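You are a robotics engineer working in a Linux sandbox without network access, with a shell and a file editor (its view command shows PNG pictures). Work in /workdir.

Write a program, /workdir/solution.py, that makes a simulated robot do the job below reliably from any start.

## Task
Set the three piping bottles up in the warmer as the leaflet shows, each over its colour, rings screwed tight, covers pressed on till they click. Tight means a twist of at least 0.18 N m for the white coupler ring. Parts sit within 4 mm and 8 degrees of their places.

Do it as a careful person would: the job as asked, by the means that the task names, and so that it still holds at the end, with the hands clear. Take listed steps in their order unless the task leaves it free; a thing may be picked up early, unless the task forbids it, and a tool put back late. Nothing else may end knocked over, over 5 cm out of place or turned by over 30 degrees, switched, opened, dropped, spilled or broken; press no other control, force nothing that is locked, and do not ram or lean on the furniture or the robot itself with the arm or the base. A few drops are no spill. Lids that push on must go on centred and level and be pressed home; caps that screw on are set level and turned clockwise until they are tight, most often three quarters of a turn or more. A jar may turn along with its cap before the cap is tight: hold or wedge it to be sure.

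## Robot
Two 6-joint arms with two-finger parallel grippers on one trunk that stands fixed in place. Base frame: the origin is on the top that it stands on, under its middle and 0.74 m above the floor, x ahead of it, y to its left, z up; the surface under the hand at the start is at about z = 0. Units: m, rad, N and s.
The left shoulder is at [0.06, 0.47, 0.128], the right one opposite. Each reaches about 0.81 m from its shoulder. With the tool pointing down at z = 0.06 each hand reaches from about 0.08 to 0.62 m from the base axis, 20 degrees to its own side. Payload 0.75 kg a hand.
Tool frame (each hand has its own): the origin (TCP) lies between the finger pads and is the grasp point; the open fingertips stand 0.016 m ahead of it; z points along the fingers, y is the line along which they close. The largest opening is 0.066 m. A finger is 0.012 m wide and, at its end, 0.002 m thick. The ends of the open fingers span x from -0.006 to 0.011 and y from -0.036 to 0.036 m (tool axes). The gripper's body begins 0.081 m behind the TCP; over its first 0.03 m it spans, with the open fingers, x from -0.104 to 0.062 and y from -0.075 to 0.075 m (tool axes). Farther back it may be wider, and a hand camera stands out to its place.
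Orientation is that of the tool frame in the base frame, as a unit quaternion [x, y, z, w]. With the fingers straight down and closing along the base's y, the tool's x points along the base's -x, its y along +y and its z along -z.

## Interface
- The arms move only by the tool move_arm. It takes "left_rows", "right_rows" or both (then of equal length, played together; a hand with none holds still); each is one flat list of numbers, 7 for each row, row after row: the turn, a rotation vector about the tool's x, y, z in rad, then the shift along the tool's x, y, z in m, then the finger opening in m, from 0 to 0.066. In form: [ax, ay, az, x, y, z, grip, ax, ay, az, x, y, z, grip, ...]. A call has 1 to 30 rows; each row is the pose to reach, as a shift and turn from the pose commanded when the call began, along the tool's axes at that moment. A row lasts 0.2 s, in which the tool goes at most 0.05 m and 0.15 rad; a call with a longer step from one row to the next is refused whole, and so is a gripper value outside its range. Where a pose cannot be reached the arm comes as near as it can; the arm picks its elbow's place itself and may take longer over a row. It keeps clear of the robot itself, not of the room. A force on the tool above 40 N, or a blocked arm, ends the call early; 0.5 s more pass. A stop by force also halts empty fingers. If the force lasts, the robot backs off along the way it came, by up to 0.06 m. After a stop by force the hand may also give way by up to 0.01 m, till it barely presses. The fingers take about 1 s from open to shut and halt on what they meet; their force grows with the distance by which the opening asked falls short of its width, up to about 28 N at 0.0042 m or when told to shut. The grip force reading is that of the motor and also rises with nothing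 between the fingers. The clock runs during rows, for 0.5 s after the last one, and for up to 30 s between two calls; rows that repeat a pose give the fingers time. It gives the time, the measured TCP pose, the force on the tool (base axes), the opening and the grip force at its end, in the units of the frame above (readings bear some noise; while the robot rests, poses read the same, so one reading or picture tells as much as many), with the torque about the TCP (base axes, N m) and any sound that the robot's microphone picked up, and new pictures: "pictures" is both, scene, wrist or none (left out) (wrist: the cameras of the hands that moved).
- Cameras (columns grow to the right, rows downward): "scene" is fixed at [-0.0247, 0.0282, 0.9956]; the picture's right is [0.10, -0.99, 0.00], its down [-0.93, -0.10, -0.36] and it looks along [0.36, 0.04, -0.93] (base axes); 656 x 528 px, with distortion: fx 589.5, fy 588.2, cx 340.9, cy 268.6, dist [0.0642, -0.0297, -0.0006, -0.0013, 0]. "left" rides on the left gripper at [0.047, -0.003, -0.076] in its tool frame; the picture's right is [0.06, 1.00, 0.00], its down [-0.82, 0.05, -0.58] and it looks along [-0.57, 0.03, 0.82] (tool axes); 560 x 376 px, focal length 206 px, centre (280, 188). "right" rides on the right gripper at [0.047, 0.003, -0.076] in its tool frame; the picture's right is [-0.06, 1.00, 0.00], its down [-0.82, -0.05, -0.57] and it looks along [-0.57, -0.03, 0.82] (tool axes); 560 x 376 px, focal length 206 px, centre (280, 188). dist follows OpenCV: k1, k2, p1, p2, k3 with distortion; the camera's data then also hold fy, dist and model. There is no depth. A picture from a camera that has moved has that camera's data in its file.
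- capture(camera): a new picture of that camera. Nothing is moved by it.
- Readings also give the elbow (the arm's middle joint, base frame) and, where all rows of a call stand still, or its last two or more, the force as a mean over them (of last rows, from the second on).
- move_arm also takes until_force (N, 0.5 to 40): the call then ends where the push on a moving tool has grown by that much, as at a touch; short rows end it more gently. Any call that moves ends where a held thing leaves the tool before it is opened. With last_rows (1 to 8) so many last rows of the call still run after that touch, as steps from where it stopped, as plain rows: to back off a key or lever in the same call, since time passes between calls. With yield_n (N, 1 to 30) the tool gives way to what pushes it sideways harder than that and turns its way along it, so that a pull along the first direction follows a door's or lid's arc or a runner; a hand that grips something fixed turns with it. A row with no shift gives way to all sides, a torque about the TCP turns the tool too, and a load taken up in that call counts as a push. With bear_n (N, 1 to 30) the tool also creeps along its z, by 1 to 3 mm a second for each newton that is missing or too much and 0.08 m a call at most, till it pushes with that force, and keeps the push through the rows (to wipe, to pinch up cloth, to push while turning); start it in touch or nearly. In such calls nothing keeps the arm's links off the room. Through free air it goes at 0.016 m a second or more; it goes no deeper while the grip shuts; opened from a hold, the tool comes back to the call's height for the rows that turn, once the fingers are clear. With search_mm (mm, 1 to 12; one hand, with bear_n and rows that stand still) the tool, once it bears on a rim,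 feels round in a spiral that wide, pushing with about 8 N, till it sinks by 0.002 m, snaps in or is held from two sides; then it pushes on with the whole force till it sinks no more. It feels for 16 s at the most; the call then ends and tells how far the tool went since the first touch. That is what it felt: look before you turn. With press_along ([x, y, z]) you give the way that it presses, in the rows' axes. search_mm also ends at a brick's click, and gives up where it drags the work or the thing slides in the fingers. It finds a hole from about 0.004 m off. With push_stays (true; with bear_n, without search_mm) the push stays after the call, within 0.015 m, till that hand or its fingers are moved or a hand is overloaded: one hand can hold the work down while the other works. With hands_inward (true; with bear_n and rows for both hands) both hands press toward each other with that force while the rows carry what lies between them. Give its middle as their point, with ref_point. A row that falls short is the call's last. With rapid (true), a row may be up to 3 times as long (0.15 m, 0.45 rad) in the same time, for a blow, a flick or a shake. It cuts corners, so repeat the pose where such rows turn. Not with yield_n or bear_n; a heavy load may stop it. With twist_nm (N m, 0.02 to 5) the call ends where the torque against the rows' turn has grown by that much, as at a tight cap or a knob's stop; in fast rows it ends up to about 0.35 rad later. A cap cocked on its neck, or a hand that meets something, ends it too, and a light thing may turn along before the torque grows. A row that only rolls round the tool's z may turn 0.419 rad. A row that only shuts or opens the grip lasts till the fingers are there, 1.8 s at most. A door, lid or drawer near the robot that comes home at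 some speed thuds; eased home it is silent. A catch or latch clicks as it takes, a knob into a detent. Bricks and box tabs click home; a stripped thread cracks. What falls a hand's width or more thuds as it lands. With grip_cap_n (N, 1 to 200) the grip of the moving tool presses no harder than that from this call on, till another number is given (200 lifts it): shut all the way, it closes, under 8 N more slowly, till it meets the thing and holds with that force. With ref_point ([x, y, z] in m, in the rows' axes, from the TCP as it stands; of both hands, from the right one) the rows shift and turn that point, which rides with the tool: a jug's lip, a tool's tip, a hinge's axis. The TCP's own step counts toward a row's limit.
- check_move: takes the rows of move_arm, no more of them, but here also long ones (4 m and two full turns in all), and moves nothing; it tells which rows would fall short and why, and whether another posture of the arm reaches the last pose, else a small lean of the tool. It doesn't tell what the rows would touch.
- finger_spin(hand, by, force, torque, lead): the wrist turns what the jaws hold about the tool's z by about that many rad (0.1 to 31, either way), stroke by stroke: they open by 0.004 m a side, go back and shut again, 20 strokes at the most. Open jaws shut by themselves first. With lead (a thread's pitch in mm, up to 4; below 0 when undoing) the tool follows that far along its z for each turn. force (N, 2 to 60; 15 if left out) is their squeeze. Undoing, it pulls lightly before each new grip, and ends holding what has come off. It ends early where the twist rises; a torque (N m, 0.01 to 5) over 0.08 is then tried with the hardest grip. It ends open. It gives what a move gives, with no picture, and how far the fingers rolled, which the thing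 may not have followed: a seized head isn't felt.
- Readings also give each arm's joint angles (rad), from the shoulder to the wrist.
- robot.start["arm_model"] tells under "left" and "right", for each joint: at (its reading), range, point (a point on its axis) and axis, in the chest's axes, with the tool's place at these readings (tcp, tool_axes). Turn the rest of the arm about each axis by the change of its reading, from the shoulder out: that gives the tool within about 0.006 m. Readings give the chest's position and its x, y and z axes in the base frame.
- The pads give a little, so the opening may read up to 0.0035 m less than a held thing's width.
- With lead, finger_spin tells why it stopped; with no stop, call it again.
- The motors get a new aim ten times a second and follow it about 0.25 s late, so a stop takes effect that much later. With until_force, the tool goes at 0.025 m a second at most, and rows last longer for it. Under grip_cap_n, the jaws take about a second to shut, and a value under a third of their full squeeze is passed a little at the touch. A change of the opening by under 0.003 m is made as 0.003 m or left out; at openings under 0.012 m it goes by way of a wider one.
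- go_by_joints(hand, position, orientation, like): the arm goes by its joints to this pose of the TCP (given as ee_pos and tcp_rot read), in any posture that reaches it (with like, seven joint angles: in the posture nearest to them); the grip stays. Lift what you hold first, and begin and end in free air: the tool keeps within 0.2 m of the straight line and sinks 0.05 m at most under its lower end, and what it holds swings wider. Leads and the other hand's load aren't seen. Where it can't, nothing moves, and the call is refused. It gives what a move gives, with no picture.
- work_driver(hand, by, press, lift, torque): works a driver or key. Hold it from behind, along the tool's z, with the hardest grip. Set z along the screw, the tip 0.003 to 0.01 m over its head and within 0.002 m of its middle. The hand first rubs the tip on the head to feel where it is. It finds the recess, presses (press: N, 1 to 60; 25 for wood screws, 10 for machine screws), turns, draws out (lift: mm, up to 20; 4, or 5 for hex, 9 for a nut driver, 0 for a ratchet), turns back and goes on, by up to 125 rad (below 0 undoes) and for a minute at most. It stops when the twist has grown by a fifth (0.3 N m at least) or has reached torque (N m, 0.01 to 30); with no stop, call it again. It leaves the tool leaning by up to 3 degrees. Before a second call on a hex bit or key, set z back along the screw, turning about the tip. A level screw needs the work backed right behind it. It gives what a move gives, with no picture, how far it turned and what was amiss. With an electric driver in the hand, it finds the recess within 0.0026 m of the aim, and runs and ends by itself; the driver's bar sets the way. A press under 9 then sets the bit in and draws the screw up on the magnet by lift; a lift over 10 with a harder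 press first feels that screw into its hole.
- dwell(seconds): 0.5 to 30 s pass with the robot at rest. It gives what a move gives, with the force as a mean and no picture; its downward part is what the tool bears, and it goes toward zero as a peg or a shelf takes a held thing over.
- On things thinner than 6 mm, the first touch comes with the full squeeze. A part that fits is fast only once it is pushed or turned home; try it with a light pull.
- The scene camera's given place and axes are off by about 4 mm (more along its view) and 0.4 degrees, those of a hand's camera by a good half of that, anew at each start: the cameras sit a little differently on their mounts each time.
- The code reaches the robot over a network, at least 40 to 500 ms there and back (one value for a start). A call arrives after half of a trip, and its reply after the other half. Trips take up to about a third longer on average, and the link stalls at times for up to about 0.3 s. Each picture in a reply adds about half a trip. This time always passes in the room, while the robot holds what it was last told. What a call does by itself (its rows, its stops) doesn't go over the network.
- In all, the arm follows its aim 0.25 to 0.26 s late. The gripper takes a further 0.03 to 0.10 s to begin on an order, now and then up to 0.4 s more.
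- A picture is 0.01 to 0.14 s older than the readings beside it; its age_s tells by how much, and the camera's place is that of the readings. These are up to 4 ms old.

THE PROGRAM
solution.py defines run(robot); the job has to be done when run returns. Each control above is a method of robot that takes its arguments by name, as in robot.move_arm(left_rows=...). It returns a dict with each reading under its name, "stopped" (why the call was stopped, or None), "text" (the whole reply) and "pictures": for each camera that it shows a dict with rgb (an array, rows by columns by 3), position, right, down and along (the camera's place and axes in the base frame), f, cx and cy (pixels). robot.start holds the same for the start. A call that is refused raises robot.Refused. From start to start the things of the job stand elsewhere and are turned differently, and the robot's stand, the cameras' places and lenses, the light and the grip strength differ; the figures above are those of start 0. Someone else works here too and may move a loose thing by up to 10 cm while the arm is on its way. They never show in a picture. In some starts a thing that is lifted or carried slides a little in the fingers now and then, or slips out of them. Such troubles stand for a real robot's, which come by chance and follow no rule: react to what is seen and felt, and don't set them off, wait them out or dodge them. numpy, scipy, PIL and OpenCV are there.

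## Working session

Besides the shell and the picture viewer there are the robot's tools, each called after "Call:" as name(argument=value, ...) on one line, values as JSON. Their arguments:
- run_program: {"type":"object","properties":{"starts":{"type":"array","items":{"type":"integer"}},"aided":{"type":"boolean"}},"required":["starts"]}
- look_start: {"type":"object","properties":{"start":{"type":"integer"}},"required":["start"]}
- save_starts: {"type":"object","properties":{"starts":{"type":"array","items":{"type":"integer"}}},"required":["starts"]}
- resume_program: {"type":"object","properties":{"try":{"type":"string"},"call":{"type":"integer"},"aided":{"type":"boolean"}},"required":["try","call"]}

Start 0 reads:
clock: 0.0
left_ee_pos: [0.3291, 0.1257, 0.2258]
left_tcp_rot: [0.003, 1.0, 0.006, -0.005]
left_contact_force: [-0.5, -1.2, 0.1]
left_ft_torque: [0.02, -0.02, 0.01]
left_finger_gap: 0.0661
left_finger_force: 0.0
left_joint angles: [0.908, 0.284, 0.0, 1.199, 0.0, 1.676, 0.901]
left_elbow: [0.1469, 0.359, 0.399]
right_ee_pos: [0.3379, -0.1009, 0.2258]
right_tcp_rot: [-0.002, 1.0, -0.005, -0.004]
right_contact_force: [0.6, 0.2, 0.3]
right_ft_torque: [0.03, -0.02, -0.03]
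right_finger_gap: 0.0661
right_finger_force: 0.0
right_joint angles: [0.925, 0.384, 0.0, 1.047, 0.002, 1.724, 0.92]
right_elbow: [0.161, -0.336, 0.3839]
chest position: [0.0001, 0.0001, 0.1282]
chest axes: [[1.0, 0.0004, 0.0], [-0.0004, 1.0, 0.0], [0.0, 0.0, 1.0]]
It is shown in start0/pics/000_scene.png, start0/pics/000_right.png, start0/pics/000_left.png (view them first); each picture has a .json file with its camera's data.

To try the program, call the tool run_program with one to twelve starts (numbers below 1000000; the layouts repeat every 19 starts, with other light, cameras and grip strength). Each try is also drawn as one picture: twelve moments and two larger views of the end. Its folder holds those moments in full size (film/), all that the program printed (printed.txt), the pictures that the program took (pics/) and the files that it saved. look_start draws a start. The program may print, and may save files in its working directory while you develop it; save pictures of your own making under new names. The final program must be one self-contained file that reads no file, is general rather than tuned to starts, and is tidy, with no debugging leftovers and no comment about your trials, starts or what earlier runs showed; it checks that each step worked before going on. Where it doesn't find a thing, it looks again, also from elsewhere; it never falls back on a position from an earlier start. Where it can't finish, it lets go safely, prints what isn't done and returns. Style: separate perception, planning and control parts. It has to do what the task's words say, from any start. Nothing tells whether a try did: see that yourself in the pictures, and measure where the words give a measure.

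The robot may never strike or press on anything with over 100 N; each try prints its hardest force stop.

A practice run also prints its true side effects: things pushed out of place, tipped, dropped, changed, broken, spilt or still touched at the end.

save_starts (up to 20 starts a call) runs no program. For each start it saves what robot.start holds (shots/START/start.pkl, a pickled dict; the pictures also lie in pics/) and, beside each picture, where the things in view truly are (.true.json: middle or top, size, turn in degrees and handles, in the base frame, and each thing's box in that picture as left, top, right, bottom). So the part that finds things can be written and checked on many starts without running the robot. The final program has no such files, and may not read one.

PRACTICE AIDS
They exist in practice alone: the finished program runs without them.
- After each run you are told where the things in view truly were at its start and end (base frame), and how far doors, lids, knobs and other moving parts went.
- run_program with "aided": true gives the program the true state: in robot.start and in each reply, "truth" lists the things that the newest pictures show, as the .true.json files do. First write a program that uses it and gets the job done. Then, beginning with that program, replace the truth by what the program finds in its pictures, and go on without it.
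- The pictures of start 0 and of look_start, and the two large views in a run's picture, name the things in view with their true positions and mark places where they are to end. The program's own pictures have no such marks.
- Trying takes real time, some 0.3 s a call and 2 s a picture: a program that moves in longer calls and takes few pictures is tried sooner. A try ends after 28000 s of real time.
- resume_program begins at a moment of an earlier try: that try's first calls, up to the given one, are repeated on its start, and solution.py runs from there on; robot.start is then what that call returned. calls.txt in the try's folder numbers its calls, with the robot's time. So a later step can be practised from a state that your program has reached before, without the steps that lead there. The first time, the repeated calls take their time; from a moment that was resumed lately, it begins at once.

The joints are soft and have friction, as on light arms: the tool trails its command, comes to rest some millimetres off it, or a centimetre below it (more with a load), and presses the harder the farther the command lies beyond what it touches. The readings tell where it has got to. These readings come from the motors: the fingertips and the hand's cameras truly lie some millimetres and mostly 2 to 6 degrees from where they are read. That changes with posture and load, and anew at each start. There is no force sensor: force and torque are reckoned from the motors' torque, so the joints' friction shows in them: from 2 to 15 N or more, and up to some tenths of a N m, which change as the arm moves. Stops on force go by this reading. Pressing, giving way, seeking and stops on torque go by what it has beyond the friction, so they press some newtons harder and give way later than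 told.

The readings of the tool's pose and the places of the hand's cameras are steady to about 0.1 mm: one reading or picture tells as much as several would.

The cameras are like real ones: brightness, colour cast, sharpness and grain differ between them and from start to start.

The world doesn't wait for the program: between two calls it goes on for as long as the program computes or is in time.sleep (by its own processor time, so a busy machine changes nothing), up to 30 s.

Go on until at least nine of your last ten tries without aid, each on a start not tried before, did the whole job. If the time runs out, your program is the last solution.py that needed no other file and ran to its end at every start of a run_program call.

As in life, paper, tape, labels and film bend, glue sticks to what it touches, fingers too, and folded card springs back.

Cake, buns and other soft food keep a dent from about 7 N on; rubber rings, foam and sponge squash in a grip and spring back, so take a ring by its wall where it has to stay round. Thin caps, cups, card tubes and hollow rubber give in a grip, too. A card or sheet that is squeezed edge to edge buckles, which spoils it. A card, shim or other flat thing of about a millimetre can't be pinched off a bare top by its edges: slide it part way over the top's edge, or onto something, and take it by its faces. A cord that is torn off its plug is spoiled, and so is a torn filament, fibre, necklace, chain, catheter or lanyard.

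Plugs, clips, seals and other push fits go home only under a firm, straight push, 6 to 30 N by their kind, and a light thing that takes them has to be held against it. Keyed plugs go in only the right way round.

```bash
cd /workdir; ls -laR . | head -50; cat start0/pics/*.json; nproc; python3 -V
```

```text
.:
total 16
drwxr-xr-x  4 agent agent 4096 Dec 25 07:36 .
drwxr-xr-x 22 root  root  4096 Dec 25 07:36 ..
drwxr-xr-x  2 agent agent 4096 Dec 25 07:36 pics
drwxr-xr-x  3 agent agent 4096 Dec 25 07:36 start0

./pics:
total 8
drwxr-xr-x 2 agent agent 4096 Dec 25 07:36 .
drwxr-xr-x 4 agent agent 4096 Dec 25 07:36 ..

./start0:
total 12
drwxr-xr-x 3 agent agent 4096 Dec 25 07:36 .
drwxr-xr-x 4 agent agent 4096 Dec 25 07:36 ..
drwxr-xr-x 2 agent agent 4096 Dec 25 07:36 pics

./start0/pics:
total 1056
drwxr-xr-x 2 agent agent   4096 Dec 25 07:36 .
drwxr-xr-x 3 agent agent   4096 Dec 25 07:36 ..
-rw-r--r-- 1 agent agent    198 Jan  1  1970 000_left.json
-rw-r--r-- 1 agent agent 293066 Jan  1  1970 000_left.png
-rw-r--r-- 1 agent agent    201 Jan  1  1970 000_right.json
-rw-r--r-- 1 agent agent 254581 Jan  1  1970 000_right.png
-rw-r--r-- 1 agent agent    279 Jan  1  1970 000_scene.json
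-rw-r--r-- 1 agent agent 504950 Jan  1  1970 000_scene.png
{"position": [0.2826, 0.1217, 0.3016], "right": [-0.0557, 0.9983, 0.0136], "down": [0.8218, 0.0381, 0.5684], "along": [0.5671, 0.0428, -0.8226], "f": 205.7, "cx": 280.0, "cy": 188.0, "age_s": 0.037}{"position": [0.2912, -0.0968, 0.3011], "right": [0.0549, 0.9984, -0.0109], "down": [0.8213, -0.0389, 0.5691], "along": [0.5679, -0.0403, -0.8221], "f": 205.7, "cx": 280.0, "cy": 188.0, "age_s": 0.052}{"position": [-0.0247, 0.0282, 0.9956], "right": [0.1029, -0.9947, 0.0], "down": [-0.9271, -0.0959, -0.3623], "along": [0.3604, 0.0373, -0.9321], "f": 589.5, "cx": 340.9, "cy": 268.6, "fy": 588.2, "dist": [0.0642, -0.0297, -0.0006, -0.0013, 0], "model": "radial", "age_s": 0.071}2
Python 3.13.15
```

View /workdir/start0/pics/000_scene.png

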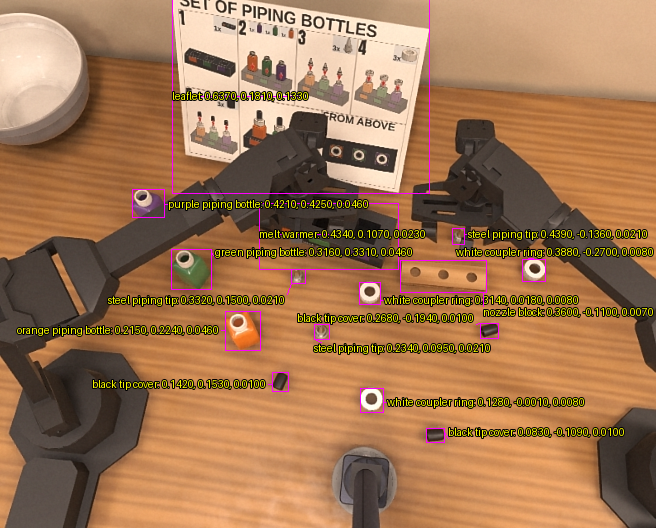

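View /workdir/start0/pics/000_right.png

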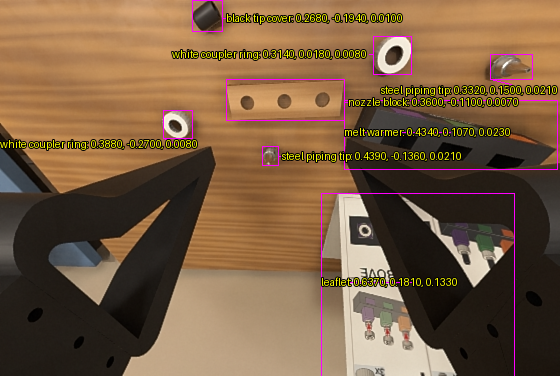

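View /workdir/start0/pics/000_left.png

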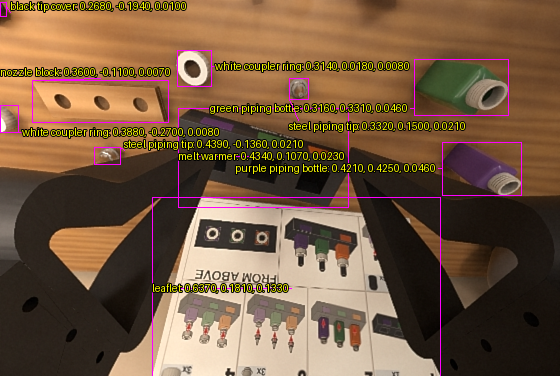

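Call:
save_starts(starts=[0,1,2,3,4,5,6,7,8,9,10,11,12,13,14,15,16,17,18])

```text
shots/0: start.pkl, pics/000_scene.true.json, pics/000_right.true.json, pics/000_left.true.json
shots/1: start.pkl, pics/000_scene.true.json, pics/000_right.true.json, pics/000_left.true.json
shots/2: start.pkl, pics/000_scene.true.json, pics/000_right.true.json, pics/000_left.true.json
shots/3: start.pkl, pics/000_scene.true.json, pics/000_right.true.json, pics/000_left.true.json
shots/4: start.pkl, pics/000_scene.true.json, pics/000_right.true.json, pics/000_left.true.json
shots/5: start.pkl, pics/000_scene.true.json, pics/000_right.true.json, pics/000_left.true.json
shots/6: start.pkl, pics/000_scene.true.json, pics/000_right.true.json, pics/000_left.true.json
shots/7: start.pkl, pics/000_scene.true.json, pics/000_right.true.json, pics/000_left.true.json
shots/8: start.pkl, pics/000_scene.true.json, pics/000_right.true.json, pics/000_left.true.json
shots/9: start.pkl, pics/000_scene.true.json, pics/000_right.true.json, pics/000_left.true.json
shots/10: start.pkl, pics/000_scene.true.json, pics/000_right.true.json, pics/000_left.true.json
shots/11: start.pkl, pics/000_scene.true.json, pics/000_right.true.json, pics/000_left.true.json
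shots/12: start.pkl, pics/000_scene.true.json, pics/000_right.true.json, pics/000_left.true.json
shots/13: start.pkl, pics/000_scene.true.json, pics/000_right.true.json, pics/000_left.true.json
shots/14: start.pkl, pics/000_scene.true.json, pics/000_right.true.json, pics/000_left.true.json
shots/15: start.pkl, pics/000_scene.true.json, pics/000_right.true.json, pics/000_left.true.json
shots/16: start.pkl, pics/000_scene.true.json, pics/000_right.true.json, pics/000_left.true.json
shots/17: start.pkl, pics/000_scene.true.json, pics/000_right.true.json, pics/000_left.true.json
shots/18: start.pkl, pics/000_scene.true.json, pics/000_right.true.json, pics/000_left.true.json
```

Call:
look_start(start=1)

```text
clock: 0.0
left_ee_pos: [0.3383, 0.0977, 0.2515]
left_tcp_rot: [0.003, 1.0, 0.007, -0.005]
left_contact_force: [0.4, -0.2, 0.2]
left_ft_torque: [-0.01, -0.01, -0.05]
left_finger_gap: 0.0661
left_finger_force: 0.1
left_joint angles: [0.929, 0.424, 0.0, 0.899, 0.0, 1.838, 0.923]
left_elbow: [0.1659, 0.328, 0.377]
right_ee_pos: [0.3278, -0.1295, 0.2618]
right_tcp_rot: [-0.003, 1.0, -0.006, -0.005]
right_contact_force: [-0.3, -0.1, -1.2]
right_ft_torque: [0.01, 0.01, 0.03]
right_finger_gap: 0.0661
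right_finger_force: 0.1
right_joint angles: [0.904, 0.29, 0.0, 1.068, 0.002, 1.799, 0.899]
right_elbow: [0.148, -0.358, 0.3979]
chest position: [0.0001, -0.0001, 0.128]
chest axes: [[1.0, 0.0, 0.0], [0.0, 1.0, 0.0], [0.0, 0.0, 1.0]]
pictures: runs/002_start1/pics/000_scene.png, runs/002_start1/pics/000_right.png, runs/002_start1/pics/000_left.png
```

```bash
cd /workdir; ls -R shots/0 runs; python3 -c "
import json
d=json.load(open('shots/0/pics/000_scene.true.json'))
print(json.dumps(d))
import pickle
s=pickle.load(open('shots/0/start.pkl','rb'))
for k,v in s.items():
    if k=='pictures':
        for c,p in v.items(): print(c,{a:(b if a!='rgb' else b.shape) for a,b in p.items()})
    else: print(k,repr(v))
"; pip list 2>/dev/null
```

```text
runs:
002_start1

runs/002_start1:
pics

runs/002_start1/pics:
000_left.json
000_left.png
000_right.json
000_right.png
000_scene.json
000_scene.png

shots/0:
pics
start.pkl

shots/0/pics:
000_left.json
000_left.png
000_left.true.json
000_right.json
000_right.png
000_right.true.json
000_scene.json
000_scene.png
000_scene.true.json
{"time_s": 0.0, "things": [{"name": "melt warmer", "centre": [0.434, 0.107, 0.023], "size": [0.24, 0.084, 0.046], "yaw": -104.0, "tilt": 0, "foot_top_z": [0.0, 0.046], "box": [259, 203, 398, 269]}, {"name": "orange piping bottle", "centre": [0.215, 0.224, 0.046], "size": [0.04, 0.04, 0.092], "yaw": -149.0, "tilt": 0, "foot_top_z": [0.0, 0.092], "box": [225, 311, 260, 350]}, {"name": "steel piping tip", "centre": [0.234, 0.095, 0.021], "size": [0.025, 0.025, 0.041], "yaw": 19.0, "tilt": 0, "foot_top_z": [0.0, 0.041], "box": [314, 324, 329, 339]}, {"name": "green piping bottle", "centre": [0.316, 0.331, 0.046], "size": [0.04, 0.04, 0.092], "yaw": -113.0, "tilt": 0, "foot_top_z": [0.0, 0.092], "box": [171,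 249, 211, 289]}, {"name": "steel piping tip", "centre": [0.332, 0.15, 0.021], "size": [0.025, 0.025, 0.041], "yaw": 105.0, "tilt": 0, "foot_top_z": [0.0, 0.041], "box": [291, 269, 305, 283]}, {"name": "purple piping bottle", "centre": [0.421, 0.425, 0.046], "size": [0.04, 0.04, 0.092], "yaw": 165.0, "tilt": 0, "foot_top_z": [0.0, 0.092], "box": [132, 189, 164, 217]}, {"name": "steel piping tip", "centre": [0.439, -0.136, 0.021], "size": [0.025, 0.025, 0.041], "yaw": 95.0, "tilt": 0, "foot_top_z": [0.0, 0.041], "box": [452, 228, 464, 244]}, {"name": "white coupler ring", "centre": [0.314, 0.018, 0.008], "size": [0.037, 0.037, 0.016], "yaw": -108.0, "tilt": 0, "foot_top_z": [0.0, 0.016], "box": [359, 282, 380, 304]}, {"name": "black tip cover", "centre": [0.142, 0.153, 0.01], "size": [0.02, 0.02, 0.026], "yaw": -17.0, "tilt": 90, "foot_top_z": [0.0, 0.02], "box": [272, 372, 288, 391]}, {"name": "white coupler ring", "centre": [0.388, -0.27, 0.008], "size": [0.037, 0.037, 0.016], "yaw": 155.0, "tilt": 0, "foot_top_z": [0.0, 0.016], "box": [522, 259, 545, 281]}, {"name": "black tip cover", "centre": [0.268, -0.194, 0.01], "size": [0.02, 0.02, 0.026], "yaw": -66.0, "tilt": 90, "foot_top_z": [0.0, 0.02], "box": [480, 323, 498, 338]}, {"name": "white coupler ring", "centre": [0.128, -0.001, 0.008], "size": [0.037, 0.037, 0.016], "yaw": -109.0, "tilt": 0, "foot_top_z": [0.0, 0.016], "box": [360, 388, 383, 412]}, {"name": "black tip cover", "centre": [0.083, -0.109, 0.01], "size": [0.02, 0.02, 0.026], "yaw": -78.0, "tilt": 90, "foot_top_z": [0.0, 0.02], "box": [426, 428, 444, 442]}, {"name": "nozzle block", "centre": [0.36, -0.11, 0.007], "size": [0.15, 0.044, 0.014], "yaw": -90.0, "tilt": 0, "foot_top_z": [0.0, 0.014], "box": [400, 260, 486, 292]}, {"name": "leaflet", "centre":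 [0.637, 0.181, 0.133], "size": [0.42, 0.193, 0.265], "yaw": -95.0, "tilt": 0, "foot_top_z": [0.0, 0.265], "box": [172, -5, 429, 193]}]}
stopped None
text 'clock: 0.0\nleft_ee_pos: [0.3291, 0.1257, 0.2258]\nleft_tcp_rot: [0.003, 1.0, 0.006, -0.005]\nleft_contact_force: [-0.5, -1.2, 0.1]\nleft_ft_torque: [0.02, -0.02, 0.01]\nleft_finger_gap: 0.0661\nleft_finger_force: 0.0\nleft_joint angles: [0.908, 0.284, 0.0, 1.199, 0.0, 1.676, 0.901]\nleft_elbow: [0.1469, 0.359, 0.399]\nright_ee_pos: [0.3379, -0.1009, 0.2258]\nright_tcp_rot: [-0.002, 1.0, -0.005, -0.004]\nright_contact_force: [0.6, 0.2, 0.3]\nright_ft_torque: [0.03, -0.02, -0.03]\nright_finger_gap: 0.0661\nright_finger_force: 0.0\nright_joint angles: [0.925, 0.384, 0.0, 1.047, 0.002, 1.724, 0.92]\nright_elbow: [0.161, -0.336, 0.3839]\nchest position: [0.0001, 0.0001, 0.1282]\nchest axes: [[1.0, 0.0004, 0.0], [-0.0004, 1.0, 0.0], [0.0, 0.0, 1.0]]'
clock 0.0
left_ee_pos [0.3291, 0.1257, 0.2258]
left_tcp_rot [0.003, 1.0, 0.006, -0.005]
left_contact_force [-0.5, -1.2, 0.1]
left_ft_torque [0.02, -0.02, 0.01]
left_finger_gap 0.0661
left_finger_force 0.0
left_joint angles [0.908, 0.284, 0.0, 1.199, 0.0, 1.676, 0.901]
left_elbow [0.1469, 0.359, 0.399]
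right_ee_pos [0.3379, -0.1009, 0.2258]
right_tcp_rot [-0.002, 1.0, -0.005, -0.004]
right_contact_force [0.6, 0.2, 0.3]
right_ft_torque [0.03, -0.02, -0.03]
right_finger_gap 0.0661
right_finger_force 0.0
right_joint angles [0.925, 0.384, 0.0, 1.047, 0.002, 1.724, 0.92]
right_elbow [0.161, -0.336, 0.3839]
chest position [0.0001, 0.0001, 0.1282]
chest axes [[1.0, 0.0004, 0.0], [-0.0004, 1.0, 0.0], [0.0, 0.0, 1.0]]
scene {'position': array([-0.0247,  0.0282,  0.9956]), 'right': array([ 0.1029, -0.9947,  0.    ]), 'down': array([-0.9271, -0.0959, -0.3623]), 'along': array([ 0.3604,  0.0373, -0.9321]), 'f': 589.5, 'cx': 340.9, 'cy': 268.6, 'fy': 588.2, 'dist': array([ 0.0642, -0.0297, -0.0006, -0.0013,  0.    ]), 'model': 'radial', 'age_s': 0.071, 'rgb': (528, 656, 3)}
right {'position': array([ 0.2912, -0.0968,  0.3011]), 'right': array([ 0.0549,  0.9984, -0.0109]), 'down': array([ 0.8213, -0.0389,  0.5691]), 'along': array([ 0.5679, -0.0403, -0.8221]), 'f': 205.7, 'cx': 280.0, 'cy': 188.0, 'age_s': 0.052, 'rgb': (376, 560, 3)}
left {'position': array([0.2826, 0.1217, 0.3016]), 'right': array([-0.0557,  0.9983,  0.0136]), 'down': array([0.8218, 0.0381, 0.5684]), 'along': array([ 0.5671,  0.0428, -0.8226]), 'f': 205.7, 'cx': 280.0, 'cy': 188.0, 'age_s': 0.037, 'rgb': (376, 560, 3)}
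arm_model {'left': {'at': [0.90722, 0.28466, 0.0, 1.19817, 0.0007, 1.67517, 0.90111], 'range': [[-3.05433, 3.05433], [-1.81514, 1.22173], [0.0, 0.0], [0.03491, 3.10669], [-3.05433, 3.05433], [-1.8326, 2.19911], [-3.05433, 3.05433]], 'point': [[0.06, 0.47, -0.048], [0.06, 0.47, 0.0], [0.06, 0.47, 0.0], [0.1471, 0.3586, 0.2712], [0.2698, 0.2016, 0.2888], [0.3312, 0.1232, 0.2976], [0.3301, 0.1245, 0.1928]], 'axis': [[0.0, 0.0, -1.0], [0.7878, 0.6159, 0.0], [0.0, 0.0, 0.0], [0.7878, 0.6159, 0.0], [-0.6136, 0.7847, -0.0878], [0.7878, 0.6159, -0.0008], [0.0107, -0.0125, 0.9999]], 'slides': [False, False, False, False, False, False, False], 'tcp': [0.3291, 0.1257, 0.0979], 'tool_axes': [[-0.9999, 0.0054, 0.01], [0.0055, 0.9999, 0.0124], [-0.01, 0.0125, -0.9999]]}, 'right': {'at': [0.92502, 0.3845, 0.0, 1.04685, 0.00105, 1.72473, 0.92049], 'range': [[-3.05433, 3.05433], [-1.81514, 1.22173], [0.0, 0.0], [0.03491, 3.10669], [-3.05433, 3.05433], [-1.8326, 2.19911], [-3.05433, 3.05433]], 'point': [[0.06, -0.47, -0.048], [0.06, -0.47, 0.0], [0.06, -0.47, 0.0], [0.1609, -0.336, 0.2558], [0.2801, -0.1778, 0.2836], [0.3397, -0.0988, 0.2975], [0.3387, -0.0999, 0.1928]], 'axis': [[0.0, 0.0, 1.0], [-0.7987, 0.6017, 0.0], [0.0, 0.0, 0.0], [-0.7987, 0.6017, 0.0], [0.5959, 0.7909, 0.1391], [-0.7988, 0.6016, 0.001], [-0.0095, -0.011, -0.9999]], 'slides': [False, False, False, False, False, False, False], 'tcp': [0.3379, -0.1009, 0.0978], 'tool_axes': [[-1.0, -0.0039, 0.0087], [-0.004, 0.9999, -0.0109], [-0.0087, -0.011, -0.9999]]}}
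```

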